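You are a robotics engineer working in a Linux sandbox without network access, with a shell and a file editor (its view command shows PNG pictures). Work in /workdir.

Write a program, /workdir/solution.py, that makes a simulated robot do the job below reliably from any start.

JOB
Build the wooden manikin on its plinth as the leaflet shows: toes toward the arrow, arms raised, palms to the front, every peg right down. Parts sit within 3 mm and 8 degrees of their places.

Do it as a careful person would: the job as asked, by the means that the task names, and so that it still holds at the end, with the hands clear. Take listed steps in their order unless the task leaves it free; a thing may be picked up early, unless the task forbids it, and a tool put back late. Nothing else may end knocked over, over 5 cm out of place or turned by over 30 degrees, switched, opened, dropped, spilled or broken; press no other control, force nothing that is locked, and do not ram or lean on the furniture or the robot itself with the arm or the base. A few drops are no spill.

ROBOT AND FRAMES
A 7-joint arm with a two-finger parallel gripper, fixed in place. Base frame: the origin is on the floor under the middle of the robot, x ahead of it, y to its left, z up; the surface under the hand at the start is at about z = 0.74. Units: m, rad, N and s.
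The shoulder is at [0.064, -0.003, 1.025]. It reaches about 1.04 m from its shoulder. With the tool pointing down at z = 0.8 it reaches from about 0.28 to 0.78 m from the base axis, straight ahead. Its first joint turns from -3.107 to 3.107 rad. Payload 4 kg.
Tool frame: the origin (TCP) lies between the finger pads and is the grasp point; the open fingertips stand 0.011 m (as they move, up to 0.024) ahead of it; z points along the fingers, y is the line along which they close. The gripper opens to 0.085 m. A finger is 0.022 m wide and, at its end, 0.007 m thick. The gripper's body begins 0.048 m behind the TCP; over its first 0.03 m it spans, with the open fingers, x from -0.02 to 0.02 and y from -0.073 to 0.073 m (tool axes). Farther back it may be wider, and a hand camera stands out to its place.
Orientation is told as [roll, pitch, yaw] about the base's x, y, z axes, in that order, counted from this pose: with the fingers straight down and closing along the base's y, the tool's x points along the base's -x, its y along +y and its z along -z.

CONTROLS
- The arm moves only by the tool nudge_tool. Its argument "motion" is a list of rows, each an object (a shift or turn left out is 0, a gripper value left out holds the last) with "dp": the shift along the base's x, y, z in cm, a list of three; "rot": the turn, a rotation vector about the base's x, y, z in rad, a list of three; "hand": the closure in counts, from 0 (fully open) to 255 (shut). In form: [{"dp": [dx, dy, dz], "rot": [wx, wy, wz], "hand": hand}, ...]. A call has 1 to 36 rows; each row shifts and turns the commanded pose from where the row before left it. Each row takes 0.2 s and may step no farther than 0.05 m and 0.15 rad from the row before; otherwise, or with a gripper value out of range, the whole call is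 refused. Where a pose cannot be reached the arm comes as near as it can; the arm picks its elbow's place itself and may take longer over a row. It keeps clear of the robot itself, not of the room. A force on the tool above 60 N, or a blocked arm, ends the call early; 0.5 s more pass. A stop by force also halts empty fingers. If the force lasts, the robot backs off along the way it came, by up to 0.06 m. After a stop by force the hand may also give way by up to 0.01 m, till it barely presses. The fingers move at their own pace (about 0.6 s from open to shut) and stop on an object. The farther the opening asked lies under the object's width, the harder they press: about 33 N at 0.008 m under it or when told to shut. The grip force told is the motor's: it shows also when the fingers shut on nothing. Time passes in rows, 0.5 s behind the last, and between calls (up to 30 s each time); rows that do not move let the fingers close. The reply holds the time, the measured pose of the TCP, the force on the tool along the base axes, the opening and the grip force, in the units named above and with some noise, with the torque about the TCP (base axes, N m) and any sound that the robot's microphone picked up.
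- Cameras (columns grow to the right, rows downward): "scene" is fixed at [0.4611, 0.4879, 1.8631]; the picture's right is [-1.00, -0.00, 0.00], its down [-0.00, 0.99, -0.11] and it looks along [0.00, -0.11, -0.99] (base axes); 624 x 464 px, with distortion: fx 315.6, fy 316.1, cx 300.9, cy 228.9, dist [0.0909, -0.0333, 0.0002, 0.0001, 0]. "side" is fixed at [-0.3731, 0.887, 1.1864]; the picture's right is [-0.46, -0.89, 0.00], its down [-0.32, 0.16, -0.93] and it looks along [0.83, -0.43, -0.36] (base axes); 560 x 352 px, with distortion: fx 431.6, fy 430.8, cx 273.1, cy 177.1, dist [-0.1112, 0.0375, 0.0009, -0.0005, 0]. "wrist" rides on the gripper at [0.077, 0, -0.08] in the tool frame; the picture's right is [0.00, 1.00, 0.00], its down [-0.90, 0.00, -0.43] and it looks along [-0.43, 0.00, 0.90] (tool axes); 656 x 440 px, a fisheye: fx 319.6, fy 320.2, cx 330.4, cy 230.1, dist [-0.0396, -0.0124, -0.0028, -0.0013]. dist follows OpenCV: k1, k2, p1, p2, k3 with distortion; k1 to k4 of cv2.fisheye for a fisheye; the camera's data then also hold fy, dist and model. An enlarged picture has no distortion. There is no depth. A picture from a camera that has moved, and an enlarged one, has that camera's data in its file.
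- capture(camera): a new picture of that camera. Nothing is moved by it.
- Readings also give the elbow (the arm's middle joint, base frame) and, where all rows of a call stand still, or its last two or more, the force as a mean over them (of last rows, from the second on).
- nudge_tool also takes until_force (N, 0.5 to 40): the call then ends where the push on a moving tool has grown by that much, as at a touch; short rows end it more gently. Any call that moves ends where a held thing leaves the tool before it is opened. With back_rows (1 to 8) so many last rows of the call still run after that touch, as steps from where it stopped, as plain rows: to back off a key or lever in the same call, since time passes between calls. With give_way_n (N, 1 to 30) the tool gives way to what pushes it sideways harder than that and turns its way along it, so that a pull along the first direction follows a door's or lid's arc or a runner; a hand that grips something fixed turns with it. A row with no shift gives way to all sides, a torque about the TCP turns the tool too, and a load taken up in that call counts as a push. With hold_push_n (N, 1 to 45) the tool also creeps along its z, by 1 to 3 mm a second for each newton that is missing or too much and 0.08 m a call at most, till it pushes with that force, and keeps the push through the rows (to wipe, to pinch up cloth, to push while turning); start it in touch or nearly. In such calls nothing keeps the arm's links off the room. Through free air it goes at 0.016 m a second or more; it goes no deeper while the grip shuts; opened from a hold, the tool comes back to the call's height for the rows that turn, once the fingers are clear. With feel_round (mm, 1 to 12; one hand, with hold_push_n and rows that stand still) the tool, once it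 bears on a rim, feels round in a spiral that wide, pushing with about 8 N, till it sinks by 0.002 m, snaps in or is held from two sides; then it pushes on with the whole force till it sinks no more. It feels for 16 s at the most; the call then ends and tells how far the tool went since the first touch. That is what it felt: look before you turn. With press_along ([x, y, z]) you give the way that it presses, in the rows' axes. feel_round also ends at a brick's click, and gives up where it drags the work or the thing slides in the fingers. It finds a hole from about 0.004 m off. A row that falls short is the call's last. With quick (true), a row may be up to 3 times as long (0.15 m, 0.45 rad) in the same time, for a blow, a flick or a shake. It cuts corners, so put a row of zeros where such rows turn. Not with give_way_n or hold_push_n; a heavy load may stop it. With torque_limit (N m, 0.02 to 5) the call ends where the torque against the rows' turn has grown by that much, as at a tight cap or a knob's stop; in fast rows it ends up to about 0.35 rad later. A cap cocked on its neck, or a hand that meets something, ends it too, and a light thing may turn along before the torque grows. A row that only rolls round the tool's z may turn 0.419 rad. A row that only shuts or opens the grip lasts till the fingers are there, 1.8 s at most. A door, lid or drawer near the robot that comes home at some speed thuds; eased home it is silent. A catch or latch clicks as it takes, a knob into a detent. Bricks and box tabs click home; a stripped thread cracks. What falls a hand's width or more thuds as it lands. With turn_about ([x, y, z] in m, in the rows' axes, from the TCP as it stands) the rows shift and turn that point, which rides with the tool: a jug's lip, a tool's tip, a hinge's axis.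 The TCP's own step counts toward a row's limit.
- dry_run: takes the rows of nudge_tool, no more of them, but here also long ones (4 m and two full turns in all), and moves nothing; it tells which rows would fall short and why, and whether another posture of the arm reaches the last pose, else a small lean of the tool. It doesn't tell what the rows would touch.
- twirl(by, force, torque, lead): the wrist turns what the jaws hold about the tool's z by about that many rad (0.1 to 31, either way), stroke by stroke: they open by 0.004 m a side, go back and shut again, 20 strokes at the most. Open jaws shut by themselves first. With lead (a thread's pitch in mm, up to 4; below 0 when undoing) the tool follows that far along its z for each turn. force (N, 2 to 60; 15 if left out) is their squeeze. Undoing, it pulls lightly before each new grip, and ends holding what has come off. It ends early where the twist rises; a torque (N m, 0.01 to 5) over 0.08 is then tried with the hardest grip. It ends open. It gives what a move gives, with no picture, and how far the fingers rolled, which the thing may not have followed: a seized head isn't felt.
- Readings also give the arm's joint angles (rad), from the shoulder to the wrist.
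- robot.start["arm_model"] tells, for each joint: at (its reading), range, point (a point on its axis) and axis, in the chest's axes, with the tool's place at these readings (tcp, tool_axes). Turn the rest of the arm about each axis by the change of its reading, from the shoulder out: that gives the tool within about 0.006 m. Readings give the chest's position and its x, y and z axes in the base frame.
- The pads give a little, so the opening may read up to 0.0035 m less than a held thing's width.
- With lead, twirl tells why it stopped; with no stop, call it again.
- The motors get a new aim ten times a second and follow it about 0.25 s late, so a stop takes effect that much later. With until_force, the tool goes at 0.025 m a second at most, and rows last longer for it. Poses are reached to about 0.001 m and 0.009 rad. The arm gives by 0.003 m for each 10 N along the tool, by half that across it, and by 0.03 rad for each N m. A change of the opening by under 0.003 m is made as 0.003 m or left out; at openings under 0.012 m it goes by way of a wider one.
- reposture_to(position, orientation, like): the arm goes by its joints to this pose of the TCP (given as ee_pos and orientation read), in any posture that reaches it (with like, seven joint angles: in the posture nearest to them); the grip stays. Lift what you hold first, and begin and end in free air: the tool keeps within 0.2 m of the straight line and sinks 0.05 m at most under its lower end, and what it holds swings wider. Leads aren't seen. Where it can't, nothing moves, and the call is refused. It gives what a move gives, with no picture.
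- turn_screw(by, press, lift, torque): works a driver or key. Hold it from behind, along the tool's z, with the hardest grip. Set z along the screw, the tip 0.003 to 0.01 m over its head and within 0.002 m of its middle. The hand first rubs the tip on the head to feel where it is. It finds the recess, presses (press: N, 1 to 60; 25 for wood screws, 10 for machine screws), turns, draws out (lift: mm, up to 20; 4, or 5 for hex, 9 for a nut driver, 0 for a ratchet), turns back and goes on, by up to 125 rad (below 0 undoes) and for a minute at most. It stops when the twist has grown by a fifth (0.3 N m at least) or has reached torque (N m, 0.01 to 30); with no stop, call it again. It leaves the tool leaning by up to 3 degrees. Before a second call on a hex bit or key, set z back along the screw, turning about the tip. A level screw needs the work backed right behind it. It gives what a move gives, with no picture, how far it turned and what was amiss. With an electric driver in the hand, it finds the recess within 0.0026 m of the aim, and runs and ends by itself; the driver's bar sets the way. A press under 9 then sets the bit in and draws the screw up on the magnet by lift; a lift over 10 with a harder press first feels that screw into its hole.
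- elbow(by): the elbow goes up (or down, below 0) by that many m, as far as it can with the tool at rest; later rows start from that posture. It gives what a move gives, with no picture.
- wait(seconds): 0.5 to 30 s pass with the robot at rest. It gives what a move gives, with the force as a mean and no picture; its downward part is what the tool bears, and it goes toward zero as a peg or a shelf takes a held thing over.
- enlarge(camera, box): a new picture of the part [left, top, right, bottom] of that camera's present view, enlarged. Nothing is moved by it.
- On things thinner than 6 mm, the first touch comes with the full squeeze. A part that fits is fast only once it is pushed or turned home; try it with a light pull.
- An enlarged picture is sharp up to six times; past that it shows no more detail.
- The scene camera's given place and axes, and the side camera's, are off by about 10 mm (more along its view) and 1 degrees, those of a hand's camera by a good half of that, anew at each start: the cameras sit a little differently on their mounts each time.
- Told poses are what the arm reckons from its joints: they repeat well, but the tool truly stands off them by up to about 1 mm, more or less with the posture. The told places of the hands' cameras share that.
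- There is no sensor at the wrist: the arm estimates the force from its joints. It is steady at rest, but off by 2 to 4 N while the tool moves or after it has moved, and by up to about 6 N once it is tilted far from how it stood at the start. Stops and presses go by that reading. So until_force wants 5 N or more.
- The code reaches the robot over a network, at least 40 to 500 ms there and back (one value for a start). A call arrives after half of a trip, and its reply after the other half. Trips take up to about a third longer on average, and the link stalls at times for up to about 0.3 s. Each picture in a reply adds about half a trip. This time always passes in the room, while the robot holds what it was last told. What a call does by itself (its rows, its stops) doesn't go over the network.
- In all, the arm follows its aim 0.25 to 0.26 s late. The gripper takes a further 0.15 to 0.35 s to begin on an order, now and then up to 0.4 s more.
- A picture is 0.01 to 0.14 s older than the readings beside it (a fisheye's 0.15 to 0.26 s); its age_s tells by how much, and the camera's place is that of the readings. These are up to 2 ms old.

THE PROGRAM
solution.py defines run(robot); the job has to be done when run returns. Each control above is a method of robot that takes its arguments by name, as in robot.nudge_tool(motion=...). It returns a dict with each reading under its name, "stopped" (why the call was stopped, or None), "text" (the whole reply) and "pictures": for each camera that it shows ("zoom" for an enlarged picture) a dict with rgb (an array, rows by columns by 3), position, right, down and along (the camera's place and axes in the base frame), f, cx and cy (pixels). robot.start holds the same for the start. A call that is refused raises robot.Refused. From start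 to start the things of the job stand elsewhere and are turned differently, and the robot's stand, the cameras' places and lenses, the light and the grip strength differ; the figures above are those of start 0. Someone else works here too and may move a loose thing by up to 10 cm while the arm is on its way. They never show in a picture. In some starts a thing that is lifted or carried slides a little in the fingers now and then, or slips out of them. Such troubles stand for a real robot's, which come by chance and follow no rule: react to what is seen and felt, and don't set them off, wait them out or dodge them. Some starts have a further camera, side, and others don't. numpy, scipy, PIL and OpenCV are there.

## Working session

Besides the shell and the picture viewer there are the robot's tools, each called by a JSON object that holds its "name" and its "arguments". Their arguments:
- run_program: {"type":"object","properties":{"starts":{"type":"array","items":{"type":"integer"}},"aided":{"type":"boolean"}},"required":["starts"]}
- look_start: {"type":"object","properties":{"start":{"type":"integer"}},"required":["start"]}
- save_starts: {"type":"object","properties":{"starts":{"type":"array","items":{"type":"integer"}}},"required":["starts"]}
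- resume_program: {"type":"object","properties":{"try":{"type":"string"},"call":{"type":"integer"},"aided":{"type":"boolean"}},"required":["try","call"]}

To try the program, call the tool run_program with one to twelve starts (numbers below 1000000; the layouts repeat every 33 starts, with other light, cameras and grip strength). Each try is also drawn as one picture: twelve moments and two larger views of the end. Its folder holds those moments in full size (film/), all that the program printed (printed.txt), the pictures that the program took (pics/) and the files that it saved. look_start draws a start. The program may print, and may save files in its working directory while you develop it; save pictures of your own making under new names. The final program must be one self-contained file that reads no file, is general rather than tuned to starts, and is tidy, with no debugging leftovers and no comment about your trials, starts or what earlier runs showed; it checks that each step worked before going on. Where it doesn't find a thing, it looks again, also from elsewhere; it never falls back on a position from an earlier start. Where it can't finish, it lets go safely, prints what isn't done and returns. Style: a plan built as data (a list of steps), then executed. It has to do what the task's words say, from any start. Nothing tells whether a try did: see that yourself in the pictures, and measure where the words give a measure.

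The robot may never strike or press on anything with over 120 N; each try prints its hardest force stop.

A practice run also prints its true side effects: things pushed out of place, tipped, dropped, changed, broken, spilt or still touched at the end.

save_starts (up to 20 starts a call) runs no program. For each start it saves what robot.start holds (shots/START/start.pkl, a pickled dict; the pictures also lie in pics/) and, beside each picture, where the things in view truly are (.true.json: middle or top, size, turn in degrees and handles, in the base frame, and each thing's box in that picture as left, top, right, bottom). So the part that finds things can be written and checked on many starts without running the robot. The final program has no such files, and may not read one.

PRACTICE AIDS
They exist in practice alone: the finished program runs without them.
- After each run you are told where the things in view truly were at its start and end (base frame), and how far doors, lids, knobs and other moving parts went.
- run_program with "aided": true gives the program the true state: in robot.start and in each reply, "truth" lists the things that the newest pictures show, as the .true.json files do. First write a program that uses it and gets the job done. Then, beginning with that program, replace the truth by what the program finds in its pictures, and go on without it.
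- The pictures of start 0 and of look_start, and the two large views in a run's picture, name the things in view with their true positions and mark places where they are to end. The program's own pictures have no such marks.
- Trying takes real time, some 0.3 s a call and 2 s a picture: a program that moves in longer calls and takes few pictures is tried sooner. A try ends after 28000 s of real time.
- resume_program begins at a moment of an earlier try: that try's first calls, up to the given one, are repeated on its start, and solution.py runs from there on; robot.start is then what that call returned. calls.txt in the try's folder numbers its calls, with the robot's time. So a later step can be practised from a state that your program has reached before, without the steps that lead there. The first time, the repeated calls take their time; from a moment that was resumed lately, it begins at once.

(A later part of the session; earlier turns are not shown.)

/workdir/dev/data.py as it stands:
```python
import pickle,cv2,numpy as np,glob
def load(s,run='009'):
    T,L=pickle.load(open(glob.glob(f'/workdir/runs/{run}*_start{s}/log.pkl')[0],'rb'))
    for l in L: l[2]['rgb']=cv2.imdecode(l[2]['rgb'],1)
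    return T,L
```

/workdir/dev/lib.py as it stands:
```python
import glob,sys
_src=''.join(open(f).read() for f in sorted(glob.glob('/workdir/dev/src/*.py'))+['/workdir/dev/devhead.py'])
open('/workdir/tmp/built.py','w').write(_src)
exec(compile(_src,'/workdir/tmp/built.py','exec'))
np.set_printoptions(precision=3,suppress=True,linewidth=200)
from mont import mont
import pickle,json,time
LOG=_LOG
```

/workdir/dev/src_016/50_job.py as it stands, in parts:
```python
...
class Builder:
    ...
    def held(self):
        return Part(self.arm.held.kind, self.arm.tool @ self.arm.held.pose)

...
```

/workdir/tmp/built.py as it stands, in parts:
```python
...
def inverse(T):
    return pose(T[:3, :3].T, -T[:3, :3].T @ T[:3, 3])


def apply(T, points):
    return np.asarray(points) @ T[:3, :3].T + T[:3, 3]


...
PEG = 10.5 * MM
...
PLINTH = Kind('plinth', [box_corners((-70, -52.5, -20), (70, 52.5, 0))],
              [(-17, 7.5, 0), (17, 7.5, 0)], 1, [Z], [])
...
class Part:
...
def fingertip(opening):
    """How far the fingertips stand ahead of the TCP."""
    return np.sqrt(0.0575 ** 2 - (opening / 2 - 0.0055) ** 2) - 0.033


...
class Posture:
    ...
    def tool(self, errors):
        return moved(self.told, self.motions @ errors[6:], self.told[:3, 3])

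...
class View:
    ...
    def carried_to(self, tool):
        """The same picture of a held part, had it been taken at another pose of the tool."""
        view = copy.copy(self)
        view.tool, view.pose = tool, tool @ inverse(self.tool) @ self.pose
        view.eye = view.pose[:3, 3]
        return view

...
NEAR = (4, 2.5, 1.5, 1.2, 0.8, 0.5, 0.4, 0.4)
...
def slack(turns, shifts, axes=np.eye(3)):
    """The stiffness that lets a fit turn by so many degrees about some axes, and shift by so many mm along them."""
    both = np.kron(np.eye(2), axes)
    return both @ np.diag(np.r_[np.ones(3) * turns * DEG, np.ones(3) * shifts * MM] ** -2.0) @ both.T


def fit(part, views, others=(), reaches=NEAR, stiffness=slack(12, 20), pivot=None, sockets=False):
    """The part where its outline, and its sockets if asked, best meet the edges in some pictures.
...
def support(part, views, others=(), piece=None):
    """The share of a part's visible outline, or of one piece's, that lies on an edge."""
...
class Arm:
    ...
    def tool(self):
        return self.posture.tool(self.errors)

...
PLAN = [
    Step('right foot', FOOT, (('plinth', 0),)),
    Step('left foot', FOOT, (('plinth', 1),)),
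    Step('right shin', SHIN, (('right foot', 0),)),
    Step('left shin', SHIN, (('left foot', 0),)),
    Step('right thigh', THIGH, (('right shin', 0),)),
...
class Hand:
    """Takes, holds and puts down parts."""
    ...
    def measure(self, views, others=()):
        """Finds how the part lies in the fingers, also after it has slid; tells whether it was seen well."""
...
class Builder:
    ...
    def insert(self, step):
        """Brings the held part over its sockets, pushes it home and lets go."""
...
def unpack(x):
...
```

```bash
cd /workdir; sed -n '/== left foot/,/TROUBLE/p' tmp/u4.txt | cut -c1-190 | head -120
```

```text
 263 == left foot cost 1.03 final w 15.8 tilts 1 15 tcp [-0.    3.22 33.23]
 273    at pick [ 0.01 -0.02  0.01] [-0.01  0.02 -0.  ] 0.98
 277    open 6.5 [ 0.23 -0.05 -0.46]
 277    MOCK gripped foot 0.0
 279    closed 15.6 for 15.8 [0 0 0] 33.0
 291    in hand [-0.27  0.05  0.21] [-0.17  0.52 -0.01] sup 0.80 w 15.6
 294    in hand [-0.28  0.    0.26] [-0.06  0.64  0.01] sup 0.81 w 15.6
 294    socket plinth [ 0.06 -0.07  0.28] [ 0.18  0.07 -0.04] 0.75
 297    in hand [-0.3   0.1   0.38] [-0.44  0.8  -0.7 ] sup 0.75 w 15.6
 299    lined up 1 [ 0.21 -0.02  0.  ] [-0.35 -0.08 -0.16]
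 303       stopped: force [0 0 6]
 303    down to -1.5 [0 0 6] True
 303    in hand [-0.84  0.03  1.  ] [-0.16  0.64 -0.09] sup 0.83 w 15.6
 303    miss [ 0.25 -0.33 -2.68]
 303    MOCK seated foot [-0.11  0.01 -0.11]
 316    socket plinth [-0.06  0.02 -0.22] [-0.17 -0.09  0.04] 0.95
 316    SITS left foot [ 0.18 -0.21  0.46] [-0.57 -0.42  0.42] 0.54
 316 == right foot cost 1.18 final w 15.8 tilts 14 30 tcp [-0.    8.72 36.31]
 324    at pick [ 0.    0.01 -0.03] [ 0.06 -0.13 -0.06] 0.98
 328    open 6.5 [ 0.31 -0.36 -0.07]
 328    MOCK gripped foot 0.4
 330    closed 15.5 for 15.8 [0 0 0] 33.0
 341    in hand [-0.33  0.    0.16] [-0.08  0.48 -0.08] sup 0.72 w 15.5
 344    in hand [-0.23  0.01  0.3 ] [-0.13  0.27 -0.23] sup 0.75 w 15.5
 344    socket plinth [0.01 0.   0.28] [-0.05 -0.13  0.05] 0.80
 347    in hand [-0.35  0.03  0.42] [-0.06  0.37 -0.1 ] sup 0.74 w 15.5
 348    lined up 1 [-0.07  0.05  0.05] [-0.38  0.49  0.15]
 353       stopped: force [0 0 6]
 353    down to -1.4 [0 0 6] True
 353    in hand [-0.13  0.02  0.18] [-0.01  0.01 -0.02] sup 0.75 w 15.5
 353    miss [ 0.05  0.09 -1.67]
 353    MOCK seated foot [-0.18  0.05  0.22]
 368    socket plinth [ 0.01  0.08 -0.35] [ 0.04  0.17 -0.06] 0.79
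 368    SITS right foot [-0.19 -0.38  0.63] [-0.54  0.31 -0.25] 0.55
 368 == right shin cost 0.00 final w 18.0 tilts 0 0 tcp [-0.    0.   50.19]
 373    at pick [-0.1  -0.02 -0.04] [-0.02  0.02  0.03] 0.96
 377    open 6.7 [ 0.14 -0.04  0.4 ]
 377    MOCK gripped shin -0.1
 378    closed 17.7 for 18.0 [0 0 0] 33.0
 385    in hand [0.04 0.04 0.  ] [-0.02  0.46 -0.26] sup 0.68 w 17.7
 387    in hand [-0.05 -0.01 -0.01] [ 0.02 -0.04  0.01] sup 0.73 w 17.7
 387    socket foot [ 0.13  0.17 -0.07] [ 0.05 -0.52  0.35] 0.57
 391    in hand [-0.01  0.01 -0.06] [-0.05 -0.33 -0.45] sup 0.70 w 17.7
 392    lined up 1 [ 0.21 -0.    0.15] [0.34 0.04 0.17]
 396       stopped: force [0 0 6]
 396    down to -0.3 [0 0 6] True
 397    in hand [0.19 0.01 0.18] [-0.01  1.38 -0.62] sup 0.68 w 17.7
 397    miss [ 0.45 -1.1  -0.53]
 397    MOCK seated shin [ 0.26 -0.05  0.19]
 410    socket foot [-0.07 -0.21 -0.33] [ 0.65 -0.06 -0.09] 0.58
 410    SITS right shin [0.12 0.33 0.47] [-0.   -0.03  0.21] 0.77
 410 == left shin cost 0.00 final w 18.0 tilts 0 0 tcp [ 0.    0.   50.19]
 417    at pick [-0.1   0.02 -0.04] [ 0.02  0.07 -0.42] 0.96
 419    open 6.7 [ 0.15 -0.2   0.52]
 419    MOCK gripped shin -0.2
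 421    closed 17.7 for 18.0 [0 0 0] 33.0
 426    in hand [-0.   -0.   -0.01] [-0.03  0.26  1.26] sup 0.75 w 17.7
 428    in hand [-0.06 -0.    0.04] [0.   0.1  0.14] sup 0.79 w 17.7
 428    socket foot [ 0.13  0.09 -0.04] [ 0.33 -0.47  0.06] 0.77
 432    in hand [ 0.2  -0.01  0.25] [0.02 1.96 0.01] sup 0.63 w 17.7
 433    lined up 1 [-0.01 -0.24 -0.25] [-0.04 -0.24  0.02]
 433    MOCK RIM shin [-1.61 -0.27  9.  ]
 435       stopped: force [0 0 6]
 435    down to 9.3 [0 0 6] True
 436    in hand [ 0.16 -0.03  0.15] [ 0.15  1.04 -0.11] sup 0.65 w 17.7
 436    miss [ 0.77 -0.1   9.11]
 437    in hand [ 0.11 -0.    0.02] [0.03 0.29 0.53] sup 0.63 w 17.7
 439    lined up 1 [-0.26 -0.08 -0.42] [ 0.12 -0.07  0.09]
 441       stopped: force [0 0 6]
 441    down to 9.1 [0 0 6] True
 441    in hand [ 0.12 -0.01 -0.04] [ 0.    0.17 -0.35] sup 0.63 w 17.7
 441    miss [-0.04 -0.06  9.12]
 443    in hand [ 0.07 -0.03 -0.02] [0.09 0.13 0.51] sup 0.60 w 17.7
 444    lined up 1 [ 0.19  0.07 -0.36] [ 0.21 -0.37 -0.08]
 446       stopped: force [0 0 6]
 446    down to 9.1 [0 0 6] True
 447    in hand [ 0.06  0.12 -0.06] [-0.35 -0.08 -1.16] sup 0.65 w 17.7
 447    miss [-0.87 -0.29  9.19]
 448    in hand [0.02 0.06 0.02] [-0.1   0.18  1.07] sup 0.63 w 17.7
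 450    lined up 1 [-0.18  0.02 -0.32] [0.26 0.02 0.04]
 452       stopped: force [0 0 6]
 452    down to 9.2 [0 0 6] True
 452    in hand [ 0.12 -0.11 -0.08] [ 0.25 -0.   -0.29] sup 0.64 w 17.7
 452    miss [0.95 0.27 9.26]
 454    in hand [ 0.08 -0.03 -0.06] [0.07 0.   0.12] sup 0.61 w 17.7
 455    lined up 1 [ 0.01 -0.09 -0.19] [0.09 0.03 0.18]
 457       stopped: force [0 0 6]
 457    down to 9.3 [0 0 6] True
 458    in hand [ 0.08 -0.01 -0.05] [ 0.02  0.02 -0.28] sup 0.65 w 17.7
 458    miss [ 0.12 -1.06  9.35]
 459    in hand [ 0.08 -0.   -0.02] [-0.07  0.18 -0.95] sup 0.61 w 17.7
 461    lined up 1 [-0.18 -0.02 -0.13] [ 0.13  0.34 -0.08]
 463       stopped: force [0 0 6]
 463    down to 9.4 [0 0 6] True
 463    in hand [ 0.06  0.02 -0.04] [-0.04  0.05  0.39] sup 0.65 w 17.7
 463    miss [-0.04  0.89  9.41]
 465    in hand [ 0.06  0.04 -0.03] [-0.09  0.05 -0.05] sup 0.61 w 17.7
 466    lined up 1 [ 0.01 -0.21 -0.07] [-0.03  0.24  0.09]
 466    MOCK HELD HIT foot
 470    down to -2.6 [0 0 0] False
 471    in hand [ 0.05  0.01 -0.04] [-0.04 -0.01 -0.08] sup 0.60 w 17.7
 471    miss [-1.9  -0.25 -2.53]
 471    MOCK put shin 33.6 5
 484    socket foot [-0.08 -0.24 -0.08] [ 0.06 -0.06 -0.14] 0.57
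 484    SITS left shin [-0.47  0.11  0.49] [-0.4  -0.79 -0.1 ] 0.19
 496    socket foot [-0.1  -0.02 -0.12] [ 0.28  0.03 -0.33] 0.49
 496    SITS left shin [-0.35  0.01  0.87] [-0.58 -0.68 -0.17] 0.16
 505    socket foot [ 0.04  0.11 -0.11] [0.16 0.23 0.04] 0.50
 505    SITS left shin [-0.43  0.09  0.81] [-0.29 -0.79 -0.12] 0.16
Trouble: the left shin is not in its place
 505 TROUBLE the left shin is not in its place
```

```bash
cd /workdir; cat tmp/ins.py; ls runs/016_start4 | head -80 | tr '\n' ' '; sed -n '/def insert/,/def pending/p' dev/src_016/50*.py; sed -n '/def measure/,/def /p' dev/src_016/50*.py | head -80; ls -t tmp | head
```

```text
import sys; sys.path.insert(0,'/workdir/dev')
from dv import *
import glob
ims=[]
for f in sys.argv[1:]:
    name,parents,trail,sockets,in_hand=unpack(pickle.load(open(glob.glob(f)[0],'rb')))
    for (v,held),h in zip(sockets,in_hand): ims.append(draw(h,[held]))
    for held,v in trail[:4]: ims.append(draw(v,[held]+parents))
    while len(ims)%6: ims.append(np.zeros_like(ims[0]))
mont(ims,'/workdir/tmp/a.png',6,330)
calls.txt film film.png k001_wide.pkl k002_plinth.pkl k003_wood.pkl k004_miss.pkl k005_sight.pkl k006_room.pkl k007_insert.pkl k008_sits.pkl k009_insert.pkl k010_sits.pkl k011_insert.pkl k012_sits.pkl k013_insert.pkl k014_sits.pkl k015_insert.pkl k016_sits.pkl k017_insert.pkl k018_sits.pkl k019_insert.pkl k020_sits.pkl k021_insert.pkl k022_sits.pkl k023_insert.pkl k024_sits.pkl k025_insert.pkl k026_sits.pkl k027_insert.pkl k028_sits.pkl k029_insert.pkl k030_sits.pkl k031_insert.pkl k032_sits.pkl k033_insert.pkl k034_sits.pkl k035_insert.pkl k036_sits.pkl log.txt pics printed.txt solution.py     def insert(self, step, twin):
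        """Brings the held part over its sockets and pushes it home; twin is the turn of the part that it takes."""
        arm, sockets, in_hand = self.arm, [], []
        for T in self.spying_poses(step, self.tool_for(step, twin)):
            arm.travel(T)
            sockets.append((self.look_at_sockets(step), self.held()))
            in_hand.append(self.eyes.close_up(self.held().middle, 2.3 * step.kind.radius + 0.012, True))
        self.measure_held(in_hand)
        self.measure_sockets(step, sockets)
        tool, tip = self.tool_for(step, twin), apply(arm.held.pose, -Z * PEG)
        arm.travel(raised(tool, 0.026))
        arm.straight(raised(tool, PEG + 3 * MM), 0.005, until_force=6)
        arm.settle(raised(tool, PEG + 3 * MM), tip)
        log('   settled', (apply(arm.tool, tip) - apply(tool, tip)) * 1e3, difference(arm.tool, tool)[0] / DEG)  # dev
        trail = [(self.held(), self.eyes.close_up(self.goal(step)[:3, 3], 0.08))]  # dev
        base = arm.force
        for left in (7, 3, -1.5):
            stopped = arm.slide(-Z * (self.height_left(step) - left * MM), 0.001, until_force=6)
            trail += [(self.held(), self.eyes.close_up(self.goal(step)[:3, 3], 0.08))]  # dev
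            log('   down to %.1f' % (self.height_left(step) * 1e3), arm.force - base, bool(stopped))  # dev
            if stopped:
                break
        keep('insert', (step.name, [self.part(n) for n, _ in step.sockets], trail, sockets, in_hand))  # dev
        self.check_hold()
        if self.height_left(step) > 8 * MM:
            arm.slide(Z * 0.02, 0.005)
            raise Trouble(f'the {step.name} missed its socket')
        self.let_go()
        self.room.built[step.name] = Part(step.kind, self.goal(step))

    def inspect(self, step):
        """Measures how a built part sits; gives how far it stands above its place."""
        part = self.room.built[step.name]
        views = self.eyes.look_around(part.middle - Z * 0.01, 0.13, 2, best_slant=0.9, distances=(0.22,))
        others = self.room.parts(part)
        found = [fit(Part(part.kind, raised(part.pose, h)), views, others, NEAR, slack(4, (3, 3, 6))) for h in (0, 4 * MM, 8 * MM)]
        seen = max(found, key=lambda p: support(p, views, others))
        seen = squared(seen, views, others, 5 * DEG)[0]
        goal = self.goal(step)
        log('   SITS', (seen.pose - goal)[:3, 3] * 1e3, difference(seen.pose, goal)[0] / DEG, '%.2f' % support(seen, views, others))  # dev
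        keep('sits', (step.name, seen, views))  # dev
        part.pose = seen.pose
        return seen.pose[2, 3] - goal[2, 3]

    def do(self, step):
        while not self.arm.held:
            if not any(part.kind is step.kind for part in self.room.loose):
                self.finder.find_again(step.kind, self.last_seen.get(step.kind, self.room.plinth.middle))
            moves = [(self.planner.next_move(part, self.goal(step)), part) for part in self.room.loose if part.kind is step.kind]
            move, part = min(moves, key=lambda m: m[0].cost if m[0] else np.inf)
            if not move:
                raise Trouble(f'there is no way to take the {step.name}')
            log('==', step.name, 'cost %.2f' % move.cost, 'final' * move.target.final, 'w %.1f' % (move.width * 1e3), 'tilts %.0f %.0f' % tuple(np.arccos(-(T @ move.grip)[2, 2]) / DEG for T in (part.pose, move.target.pose)), 'tcp', move.grip[:3, 3] * 1e3)  # dev
            self.take(part, move)
            if not move.target.final:
                self.put_down(move.target.pose)
            self.twin = inverse(self.goal(step)) @ move.target.pose
        self.insert(step, self.twin)
        self.inspect(step)

    def build(self):
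        self.arm.slide(Z * max(0.0, 1.07 - self.arm.tool[2, 3]))
        self.finder.explore()
        keep('room', dict(table=self.room.table, edges=self.room.edges, leaflet=self.room.leaflet, trays=self.room.trays, plinth=self.room.plinth, loose=self.room.loose, errors=self.arm.errors))  # dev
        log('explored; missing', [k.name for k in self.finder.missing()], 'surveys', self.finder.surveys, self.arm.errors * 1e3)  # dev
        for step in PLAN:
            for _ in range(3):
                try:
                    self.do(step)
                    break
                except Trouble as trouble:
                    log('TROUBLE', trouble)  # dev
                    try:
                        self.check_hold()
                    except Trouble:
                        pass
            else:
                return
        log('DONE cpu', _time.process_time())  # dev


def run(robot):
    _LOG[0] = _LOG[0] or open('log.txt', 'w')  # dev
    Builder(robot).build()
    def measure_held(self, views):
        """Finds how the part lies in the fingers, also after it has slid."""
        tool, before = self.arm.tool, self.held()
        views = [view.carried_to(tool) for view in views]
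        loose = slack((3, 10, 4), (4, 0.6, 4), tool[:3, :3])
        part = fit(before, views, (), NEAR, loose)
        if support(part, views) < 0.55:
            pads = apply(tool, Z * 0.012)
            starts = [Part(part.kind, moved(before.pose, np.r_[tool[:3, 1] * angle * DEG, -Z * drop * MM], pads))
                      for angle in (0, -15, 15, -35, 35) for drop in (0, 8)]
            found = [fit(start, views, (), WIDE, slack((6, 20, 8), (10, 1, 10), tool[:3, :3])) for start in starts]
            part = max(part, *found, key=lambda p: support(p, views))
        spin, shift = difference(part.pose, before.pose)[0], part.middle - before.middle
        sight = unit(part.middle - views[0].eye)
        log('   in hand', shift @ tool[:3, :3] * 1e3, spin @ tool[:3, :3] / DEG, 'ray %.2f' % (shift @ sight * 1e3), 'sup %.2f' % support(part, views))  # dev
        if np.linalg.norm(np.cross(shift, sight)) < 1.0 * MM and np.linalg.norm(spin) < 4 * DEG:
            part = fit(before, views, (), FINE, slack((2, 3, 3), 0.5, tool[:3, :3]))
        turned_part, lead = squared(part, views, (), 6 * DEG)
        if part.kind.ways == 4: log('      square %.1f lead %.1f' % (turn_vector(part.pose[:3, :3].T @ turned_part.pose[:3, :3])[2] / DEG, lead))  # dev
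        if support(part, views) < 0.35:
            keep('held', (part, views[0], before))  # dev
            raise Trouble('the part in the fingers is not seen well')
        self.arm.held = Part(part.kind, inverse(tool) @ (turned_part if lead > 1 else part).pose)

    def let_go(self):
    def measure_sockets(self, step, views):
        """Corrects the poses of the parts under a step by (picture, held part) pairs."""
        for name in {name for name, _ in step.sockets}:
            part = self.part(name)
            for view, held in views:
                view.hiding = [held]
            pictures, others = [view for view, _ in views], self.room.parts(part)
            seen = fit(part, pictures, others, NEAR, slack((0.7, 0.7, 1.5), (1.5, 1.5, 0.25)))
            share = support(seen, pictures, others)
            log('   socket', name, (seen.middle - part.middle) * 1e3, difference(seen.pose, part.pose)[0] / DEG, '%.2f' % share)  # dev
            if share < 0.3:
                keep('socket', (part, pictures))  # dev
                raise Trouble(f'the {name} is not seen where it was')
            part.pose = seen.pose

    def tool_for(self, step, twin):
u4.txt
u3.txt
built.py
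conv.py
ed.py
a.png
t3.py
m2.py
t2.py
room.py
```

```bash
cd /workdir; cat tmp/t3.py | head -40; cat > tmp/h.py <<'E'
import os; os.environ['OMP_NUM_THREADS']=os.environ['OPENBLAS_NUM_THREADS']='1'
import sys; sys.path.insert(0,'/workdir/dev')
from dv import *
import glob
class A:
    @property
    def load(self): return Part(self.held.kind,self.tool@self.held.pose)
for f in sorted(glob.glob(f'/workdir/runs/016_start{sys.argv[1]}/*insert.pkl')):
    name,parents,trail,sockets,in_hand=unpack(pickle.load(open(f,'rb')))
    a=A(); h=Hand.__new__(Hand); h.arm=a
    old=inverse(trail[0][1].tool)@trail[0][0].pose; k=trail[0][0].kind
    a.held=Part(k,inverse(in_hand[0].tool)@sockets[0][1].pose); out=[]
    def tipd(): return (apply(a.held.pose,-Z*PEG)-apply(old,-Z*PEG))@ (old[:3,:3])*1e3
    out.append('pre %s'%np.round(tipd()[:2],1))
    for v,o in [(v,()) for v in in_hand]+[(v,parents) for _,v in (trail[0],trail[-1])]:
        a.tool=v.tool; a.opening=v.opening; h.measure([v],o)
        out.append('%s %.2f'%(np.round(tipd(),1),support(a.load,[v],o)))
    print('%-16s'%name,' | '.join(out))
E
(python3 tmp/h.py 4 > tmp/h4.txt & python3 tmp/h.py 9 > tmp/h9.txt; wait); cat tmp/h4.txt tmp/h9.txt
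```

```text
import sys; sys.path.insert(0,'/workdir/dev')
from dv import *
import glob
from scipy.optimize import least_squares
def tray(l,w,h): return Kind('tray',[box_corners((-l/2,-w/2,0),(l/2,w/2,h))],[],2,[Z],[])
ims=[]
for s in (0,3,4,9):
    d=f'/workdir/runs/016_start{s}/'
    R=unpack(pickle.load(open(glob.glob(d+'k*room.pkl')[0],'rb'))); corners,wide=unpack(pickle.load(open(d+'k001_wide.pkl','rb')))
    close=[v for p,vs in unpack(pickle.load(open(glob.glob(d+'k*sight.pkl')[0],'rb'))) for v in vs]
    for v in wide+close: v.correct(R['errors'])
    for t in R['trays']:
        c,(w,h),a=cv2.minAreaRect(t[:,:2].astype(np.float32))
        if w<h: w,h,a=h,w,a+90
        size=[110,50,17] if w<.15 else [250,150,17] if np.abs(apply(inverse(flat_pose(*c,0,a*DEG)),t)[:,0]).__gt__(.119).mean()>.035 else [230,150,17]
        p=Part(tray(*size),flat_pose(*c,R['table'],a*DEG)); others=[R['plinth']]+R['loose']
        p=fit(p,wide,others,(2,2,2,2,2,2),slack((.01,.01,5),(10,10,.01)))
        vs=[v for v in close if v.shows(p.skin[::50]).any()]
        q=fit(p,wide+vs,others,(2,1.5,1,.6),slack((.01,.01,5),(10,10,.01)))
        J=[];r=[];W=[]
        for v in vs:
            pts,_,ways,m,cl=edge_misses(v,q,1.5*MM,others); l=apply(inverse(q.pose),pts); wl=ways@q.pose[:3,:3]
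            J.append(np.c_[wl[:,0]*l[:,0]/size[0]*1e3,wl[:,1]*l[:,1]/size[1]*1e3,wl[:,2]*l[:,2]/.017,wl[:,:2],np.cross(l,wl)[:,2]]); r.append(m); W.append(weights(m,cl,1.5*MM))
        J=np.vstack(J);r=np.concatenate(r);W=np.concatenate(W)
        x=np.linalg.solve(J.T@(J*W[:,None])+np.eye(6)*1e5,J.T@(W*r))
        print(s,size,len(vs),'wide->close',(q.middle-p.middle)*1e3,'%.2f'%(heading(q.pose[:3,0])/DEG),'sup %.2f %.2f'%(support(q,wide,others),support(q,vs,others)),'dsize',x[:3]*1e3, q.pose[:2,3]@turn(Z*heading(q.pose[:3,0]))[:2,:2])
    if s in (3,0):
        for v in wide[1:4]:
            im=v.raw[...,::-1].copy()
            for u in v.pixels(np.linspace(R['leaflet'][0],R['leaflet'][4],60)): cv2.circle(im,tuple(np.round(u).astype(int)),1,(0,0,255),-1)
            ims.append(im)
mont(ims,'/workdir/tmp/a.png',3,600)
right foot       pre [-0.9 -4.9] | [-0.8  2.5  3.5] 0.85 | [-0.6  2.8  3.9] 0.82 | [-0.6  2.5  3.8] 0.79 | [-0.6  2.5  3.8] 0.75
left foot        pre [-1.4  0.3] | [-0.5  0.1  0.5] 0.85 | [-0.3  0.1  0.6] 0.79 | [-0.2  0.3  0.9] 0.85 | [-0.3  0.4  0.8] 0.86
right shin       pre [0.3 0.6] | [ 0.2  0.1 -0.1] 0.73 | [-0.1  0.1 -0.3] 0.77 | [-0.2 -0.  -0.2] 0.72 | [-0.1  0.1 -0.3] 0.73
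left shin        pre [-0.3 -0.7] | [-0.4 -0.3  0.4] 0.68 | [-0.2 -0.2  0.2] 0.76 | [ 0.2  0.9 -0.1] 0.60 | [ 0.2  0.9 -0.1] 0.34
right thigh      pre [0.2 0.3] | [ 0.4  0.1 -0.2] 0.85 | [0.  0.  0.1] 0.85 | [ 0.2 -0.3 -0.1] 0.77 | [ 0.3  0.  -0.1] 0.69
left thigh       pre [0.2 1.3] | [-0.  -0.1 -0.2] 0.83 | [-0.1  0.1 -0.5] 0.85 | [-0.5  0.1 -0.5] 0.89 | [-0.5  0.4 -0.5] 0.70
hips             pre [ 0.7 -0.4] | [ 0.  -0.2 -0.2] 0.84 | [-0.   0.1 -0.1] 0.80 | [-0.3 -0.1 -0. ] 0.77 | [-0.4 -0.1 -0. ] 0.78
chest            pre [0.3 0.5] | [-0.3 -0.1 -0.2] 0.77 | [ 0.1  0.  -0. ] 0.83 | [-0.1  0.5 -0. ] 0.81 | [ 0.4  0.1 -0.3] 0.84
head             pre [-0.5  0.3] | [-0.   0.   0.2] 0.76 | [0.4 0.3 0.4] 0.65 | [-0.1  0.2  0.6] 0.73 | [-0.3 -0.2  0.6] 0.68
right upper arm  pre [-0.1  0.4] | [ 0.  -0.1 -0.3] 0.51 | [ 0.2 -0.  -0.1] 0.69 | [ 11.6   0.2 -10.9] 0.71 | [ 11.    0.7 -10.7] 0.73
left upper arm   pre [-0.4 -0.1] | [ 0.6 -0.1 -0.2] 0.76 | [ 0.1 -0.5 -0.1] 0.80 | [ 0.2 -0.9  0.2] 0.63 | [ 6.2 -0.4 -5.2] 0.64
right forearm    pre [0.3 0.3] | [-0.4  0.1 -0.1] 0.78 | [-0.2  0.1 -0.2] 0.82 | [-0.4  0.  -0.3] 0.79 | [-0.7 -0.  -0.3] 0.77
left forearm     pre [0.  0.8] | [ 0.1  0.6 -0. ] 0.67 | [ 0.   0.1 -0.2] 0.79 | [-0.   0.3 -0.3] 0.72 | [-0.1  0.  -0.3] 0.77
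right hand       pre [-0.2  0.6] | [-0.4  0.1 -0.2] 0.70 | [ 0.3 -0.5 -0.2] 0.63 | [ 0.2 -0.8 -0.3] 0.68 | [ 0.5 -0.5 -0.4] 0.64
left hand        pre [0.5 0.4] | [0.1 0.1 0.4] 0.88 | [ 0.  -0.2  0.3] 0.74 | [0.1 0.2 0.3] 0.84 | [0.2 0.5 0.3] 0.66
right foot       pre [-0.1  0.9] | [ 0.2 -0.4  1. ] 0.66 | [ 0.2 -0.1  1. ] 0.73 | [-0.   0.1  1. ] 0.69 | [-0.  -0.   0.9] 0.62
left foot        pre [0.8 1.6] | [-0.2  0.3  0.9] 0.92 | [-0.5  0.3  0.6] 0.67 | [-0.2  0.4  0.6] 0.86 | [-0.3  0.1  0.5] 0.85
right shin       pre [-0.4  0.5] | [ 0.1 -0.3  0.1] 0.76 | [ 0.  -0.1 -0.2] 0.72 | [-0.1 -0.2 -0.2] 0.79 | [ 0.2 -0.3 -0.2] 0.62
left shin        pre [ 0.7 -0.2] | [ 0.  -0.1 -0.1] 0.78 | [ 0.1 -0.1 -0.1] 0.75 | [ 0.1 -0.3 -0.1] 0.54 | [ 0.1 -0.4 -0.1] 0.39
right thigh      pre [0.4 0.4] | [ 0.3 -0.5 -0.1] 0.79 | [ 0.1 -0.3 -0. ] 0.82 | [ 0.1 -0.4 -0. ] 0.71 | [ 0.1 -0.2  0. ] 0.73
left thigh       pre [ 0.2 -0.4] | [-1.  -0.9 -0.1] 0.71 | [-1.  -0.9 -0.1] 0.69 | [-0.5 -0.5 -0.2] 0.70 | [-0.6 -0.6 -0. ] 0.70
hips             pre [-0.5  0.4] | [-0.1 -0.  -0.3] 0.70 | [-0.1 -0.4 -0.5] 0.73 | [-1.1 -0.1 -0.7] 0.59 | [-0.2  0.2 -0.5] 0.63
chest            pre [ 0.1 -0.1] | [0.3 0.2 0.8] 0.81 | [0.6 0.1 1. ] 0.77 | [ 0.2 -0.2  0.4] 0.70 | [ 0.6 -0.1  0.9] 0.73
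head             pre [-1.   1.2] | [0.2 0.4 0.3] 0.80 | [0.1 0.3 0.7] 0.67 | [-0.1  0.9  0.5] 0.71 | [-0.   0.3  0.6] 0.75
right upper arm  pre [-0.4 -0.3] | [-0.2  0.5  0.4] 0.72 | [-0.2  0.7  0.2] 0.76 | [-2.9  0.4  1.3] 0.64 | [25.1  1.1 -4.3] 0.57
left upper arm   pre [-0.7 -0. ] | [-0.1 -0.2  0.3] 0.78 | [-0.  -0.3  0.5] 0.79 | [-0.1 -0.3  0.4] 0.75 | [ 9.7 -0.3 -2.6] 0.62
right forearm    pre [-0.4 -0.5] | [-0.1 -0.1 -0.1] 0.80 | [-0.2  0.1 -0.2] 0.78 | [-0.2 -0.1 -0.4] 0.73 | [ 0.  -0.2 -0.4] 0.75
left forearm     pre [0.3 1. ] | [0.6 1.5 0. ] 0.71 | [ 0.2 -0.1  0.2] 0.75 | [0.1 0.  0.1] 0.70 | [ 0.2  0.2 -0.1] 0.66
right hand       pre [ 0.1 -0.1] | [0.2 0.1 0.4] 0.91 | [-0.2 -0.   0.5] 0.88 | [ 0.2 -0.4  0.5] 0.90 | [-0.1  0.1  0.3] 0.83
left hand        pre [1.2 0.1] | [ 0.1 -0.1 -0. ] 0.67 | [ 0.4 -0.4 -0. ] 0.60 | [-0.4 -0.1 -0.1] 0.70 | [-0.1 -0.  -0.2] 0.69
```

```bash
cd /workdir; cat > tmp/h2.py <<'E'
import os; os.environ['OMP_NUM_THREADS']=os.environ['OPENBLAS_NUM_THREADS']='1'
import sys; sys.path.insert(0,'/workdir/dev')
from dv import *
import glob
res=[]
for f in sorted(glob.glob(f'/workdir/runs/016_start*/*insert.pkl')):
    name,parents,trail,sockets,in_hand=unpack(pickle.load(open(f,'rb')))
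    if len(trail)<4: continue
    st=next(s for s in PLAN if s.name==name)
    k=trail[0][0].kind; tool=in_hand[-1].tool; views=[v.carried_to(tool) for v in in_hand]
    before=Part(k,tool@inverse(in_hand[0].tool)@sockets[0][1].pose); old=Part(k,tool@inverse(trail[0][1].tool)@trail[0][0].pose)
    pads=apply(tool,Z*(fingertip(views[0].opening)-.01)); pivot=apply(inverse(before.pose),pads); R=tool[:3,:3]
    H=[before,old]
    loose=fit(before,views,(),NEAR,slack((2.5,8,4),(4,.6,4),R),pivot)
    H+=[loose,fit(before,views,(),NEAR,slack((2.5,8,4),(4,.6,4),R),pivot,True),
        fit(before,views,(),NEAR[1:],slack((2,3,3),.5,R),pivot),fit(before,views,(),NEAR[1:],slack((2,3,3),.5,R),pivot,True),
        fit(before,views,(),NEAR[1:],slack((1,2,3),.3,R),pivot),fit(before,views,(),NEAR[1:],slack((1,2,3),.3,R),pivot,True)]
    for v,h in sockets: v.hiding=[h]
    sv=[v for v,_ in sockets]
    P=[parents,[fit(p,sv,[q for q in parents if q is not p],NEAR,slack((.2,.2,1) if p.kind is PLINTH else (.7,.7,1.5),(1.5,1.5,.3)),sockets=True) for p in parents]]
    M=[np.mean([apply(p.pose,p.kind.sockets[j]) for p,(_,j) in zip(ps,st.sockets)],0) for ps in P]
    T=trail[-1][1].tool@inverse(tool)
    r=np.array([[(apply(T@h.pose,-Z*.005)-m)[:2]*1e3 for m in M] for h in H]); res.append(r)
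    print(f.split('/')[-2][4:],'%-16s'%name,np.linalg.norm(r,axis=2).T.round(1).tolist())
res=np.linalg.norm(res,axis=3); print(np.sqrt((np.minimum(res,1.5)**2).mean(0)).T); print(np.median(res,0).T)
E
python3 tmp/h2.py
```

```text
start0 right foot       [[0.5, 0.1, 0.1, 1.0, 0.2, 0.7, 0.3, 0.5], [0.6, 0.2, 0.1, 1.1, 0.3, 0.8, 0.3, 0.6]]
start0 left foot        [[0.6, 0.3, 0.3, 0.4, 0.3, 0.3, 0.3, 0.3], [0.6, 0.3, 0.3, 0.5, 0.3, 0.3, 0.3, 0.3]]
start0 right shin       [[0.2, 0.2, 0.4, 0.6, 0.3, 0.2, 0.3, 0.2], [0.2, 0.2, 0.3, 0.6, 0.2, 0.2, 0.2, 0.2]]
start0 left shin        [[0.6, 0.2, 0.2, 0.3, 0.2, 0.2, 0.2, 0.2], [0.5, 0.2, 0.2, 0.3, 0.2, 0.2, 0.2, 0.1]]
start0 right thigh      [[1.3, 0.2, 0.0, 0.0, 0.0, 0.0, 0.1, 0.0], [1.3, 0.2, 0.1, 0.1, 0.1, 0.0, 0.1, 0.1]]
start3 right foot       [[0.5, 0.3, 0.5, 0.5, 0.5, 0.5, 0.5, 0.5], [0.5, 0.4, 0.5, 0.5, 0.5, 0.5, 0.5, 0.5]]
start3 left foot        [[0.5, 0.7, 0.4, 0.4, 0.4, 0.4, 0.2, 0.4], [0.5, 0.7, 0.5, 0.5, 0.5, 0.5, 0.3, 0.4]]
start3 right shin       [[0.7, 0.5, 0.5, 0.6, 0.4, 0.4, 0.3, 0.3], [1.0, 0.9, 0.9, 0.9, 0.8, 0.8, 0.7, 0.7]]
start3 left shin        [[0.4, 0.4, 0.2, 0.3, 0.1, 0.1, 0.1, 0.1], [0.6, 0.5, 0.0, 0.0, 0.1, 0.1, 0.2, 0.2]]
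start3 right thigh      [[0.3, 0.3, 0.7, 0.7, 0.3, 0.2, 0.3, 0.3], [0.3, 0.3, 0.7, 0.7, 0.2, 0.2, 0.3, 0.3]]
start4 left foot        [[1.0, 0.4, 0.2, 0.1, 0.2, 0.1, 0.1, 0.1], [1.1, 0.3, 0.2, 0.2, 0.2, 0.2, 0.2, 0.2]]
start4 right shin       [[0.9, 0.5, 0.5, 0.4, 0.4, 0.4, 0.5, 0.5], [0.8, 0.4, 0.4, 0.3, 0.3, 0.3, 0.3, 0.4]]
start4 left shin        [[0.9, 0.4, 0.1, 0.1, 0.5, 0.5, 0.6, 0.6], [0.9, 0.3, 0.0, 0.0, 0.5, 0.4, 0.6, 0.6]]
start4 right thigh      [[0.6, 0.3, 0.3, 0.3, 0.3, 0.3, 0.3, 0.3], [0.6, 0.3, 0.3, 0.3, 0.3, 0.3, 0.3, 0.3]]
start4 left thigh       [[1.3, 0.4, 0.6, 0.6, 0.4, 0.4, 0.4, 0.4], [1.4, 0.5, 0.6, 0.6, 0.5, 0.5, 0.5, 0.5]]
start4 hips             [[0.8, 0.2, 0.2, 0.2, 0.2, 0.2, 0.2, 0.2], [0.8, 0.1, 0.1, 0.1, 0.1, 0.1, 0.1, 0.1]]
start4 chest            [[0.3, 0.3, 0.5, 0.3, 0.5, 0.3, 0.4, 0.3], [0.3, 0.2, 0.4, 0.3, 0.3, 0.3, 0.3, 0.2]]
start4 head             [[0.6, 0.3, 0.2, 0.2, 0.3, 0.3, 0.3, 0.3], [0.8, 0.7, 0.5, 0.5, 0.6, 0.6, 0.6, 0.6]]
start4 right upper arm  [[0.8, 0.5, 0.9, 1.0, 0.6, 0.8, 0.7, 0.7], [0.8, 0.6, 1.0, 1.0, 0.7, 0.8, 0.7, 0.8]]
start4 left upper arm   [[1.0, 0.9, 0.8, 0.7, 0.8, 0.6, 0.7, 0.7], [1.0, 0.9, 0.8, 0.7, 0.8, 0.7, 0.8, 0.7]]
start4 right forearm    [[1.3, 0.9, 0.7, 0.6, 0.7, 0.7, 0.8, 0.8], [1.4, 1.0, 0.8, 0.7, 0.8, 0.8, 0.9, 0.9]]
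start4 left forearm     [[0.5, 0.3, 0.3, 0.3, 0.3, 0.3, 0.2, 0.2], [0.5, 0.3, 0.2, 0.3, 0.2, 0.2, 0.2, 0.2]]
start4 right hand       [[0.8, 0.3, 0.3, 0.3, 0.2, 0.2, 0.3, 0.3], [0.8, 0.3, 0.2, 0.2, 0.2, 0.2, 0.2, 0.2]]
start4 left hand        [[0.5, 0.1, 0.2, 0.2, 0.2, 0.2, 0.2, 0.2], [0.4, 0.1, 0.2, 0.2, 0.2, 0.2, 0.1, 0.1]]
start9 right foot       [[1.7, 1.1, 0.6, 0.8, 0.7, 0.8, 1.0, 0.9], [1.7, 1.1, 0.6, 0.8, 0.7, 0.8, 1.0, 0.9]]
start9 left foot        [[2.0, 0.4, 0.6, 0.6, 0.7, 0.6, 1.4, 0.9], [2.0, 0.4, 0.6, 0.6, 0.7, 0.6, 1.4, 0.9]]
start9 right shin       [[1.3, 0.7, 0.6, 0.5, 0.6, 0.6, 0.6, 0.7], [1.3, 0.7, 0.6, 0.6, 0.6, 0.6, 0.6, 0.6]]
start9 left shin        [[1.0, 0.3, 0.4, 0.4, 0.4, 0.4, 0.4, 0.4], [1.0, 0.3, 0.4, 0.4, 0.4, 0.4, 0.4, 0.3]]
start9 right thigh      [[1.1, 0.7, 0.3, 0.3, 0.3, 0.3, 0.4, 0.4], [1.3, 0.8, 0.5, 0.5, 0.5, 0.5, 0.5, 0.5]]
start9 left thigh       [[0.9, 1.1, 1.0, 0.9, 1.2, 1.1, 1.7, 1.4], [1.0, 1.2, 1.1, 0.9, 1.3, 1.2, 1.8, 1.5]]
start9 hips             [[1.1, 0.5, 0.6, 0.4, 0.6, 0.5, 0.6, 0.5], [1.1, 0.5, 0.6, 0.4, 0.6, 0.5, 0.6, 0.6]]
start9 chest            [[0.6, 0.4, 0.8, 0.1, 0.5, 0.1, 0.2, 0.1], [0.6, 0.4, 0.8, 0.1, 0.5, 0.1, 0.3, 0.1]]
start9 head             [[1.5, 0.3, 0.7, 0.7, 0.5, 0.5, 0.2, 0.2], [1.5, 0.3, 0.7, 0.7, 0.5, 0.5, 0.1, 0.1]]
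start9 right upper arm  [[0.4, 0.4, 0.8, 0.6, 0.7, 0.6, 0.6, 0.5], [0.4, 0.3, 0.7, 0.6, 0.7, 0.5, 0.6, 0.5]]
start9 left upper arm   [[0.6, 0.5, 0.4, 0.3, 0.3, 0.3, 0.3, 0.4], [0.7, 0.5, 0.4, 0.3, 0.4, 0.4, 0.4, 0.4]]
start9 right forearm    [[0.3, 0.4, 0.4, 0.4, 0.3, 0.3, 0.3, 0.3], [0.3, 0.5, 0.5, 0.5, 0.5, 0.5, 0.5, 0.5]]
start9 left forearm     [[1.0, 0.4, 0.4, 0.3, 0.5, 1.1, 1.3, 1.5], [1.0, 0.4, 0.3, 0.3, 0.5, 1.1, 1.3, 1.5]]
start9 right hand       [[0.3, 0.4, 0.3, 0.3, 0.4, 0.4, 0.4, 0.4], [0.4, 0.4, 0.3, 0.3, 0.4, 0.4, 0.4, 0.4]]
start9 left hand        [[1.1, 0.2, 0.1, 0.1, 0.1, 0.1, 0.1, 0.1], [1.1, 0.3, 0.1, 0.1, 0.1, 0.1, 0.1, 0.1]]
[[0.881 0.492 0.499 0.495 0.477 0.49  0.57  0.543]
 [0.916 0.532 0.525 0.53  0.508 0.526 0.59  0.573]]
[[0.769 0.368 0.383 0.406 0.365 0.355 0.335 0.353]
 [0.807 0.361 0.42  0.456 0.466 0.449 0.351 0.432]]
```

```bash
cd /workdir; python3 tmp/ins.py runs/016_start4/k007* runs/016_start4/k013* runs/016_start9/k02[5-6]*insert* runs/016_start9/k03[3-4]*insert*
```

```text
(no output)
```

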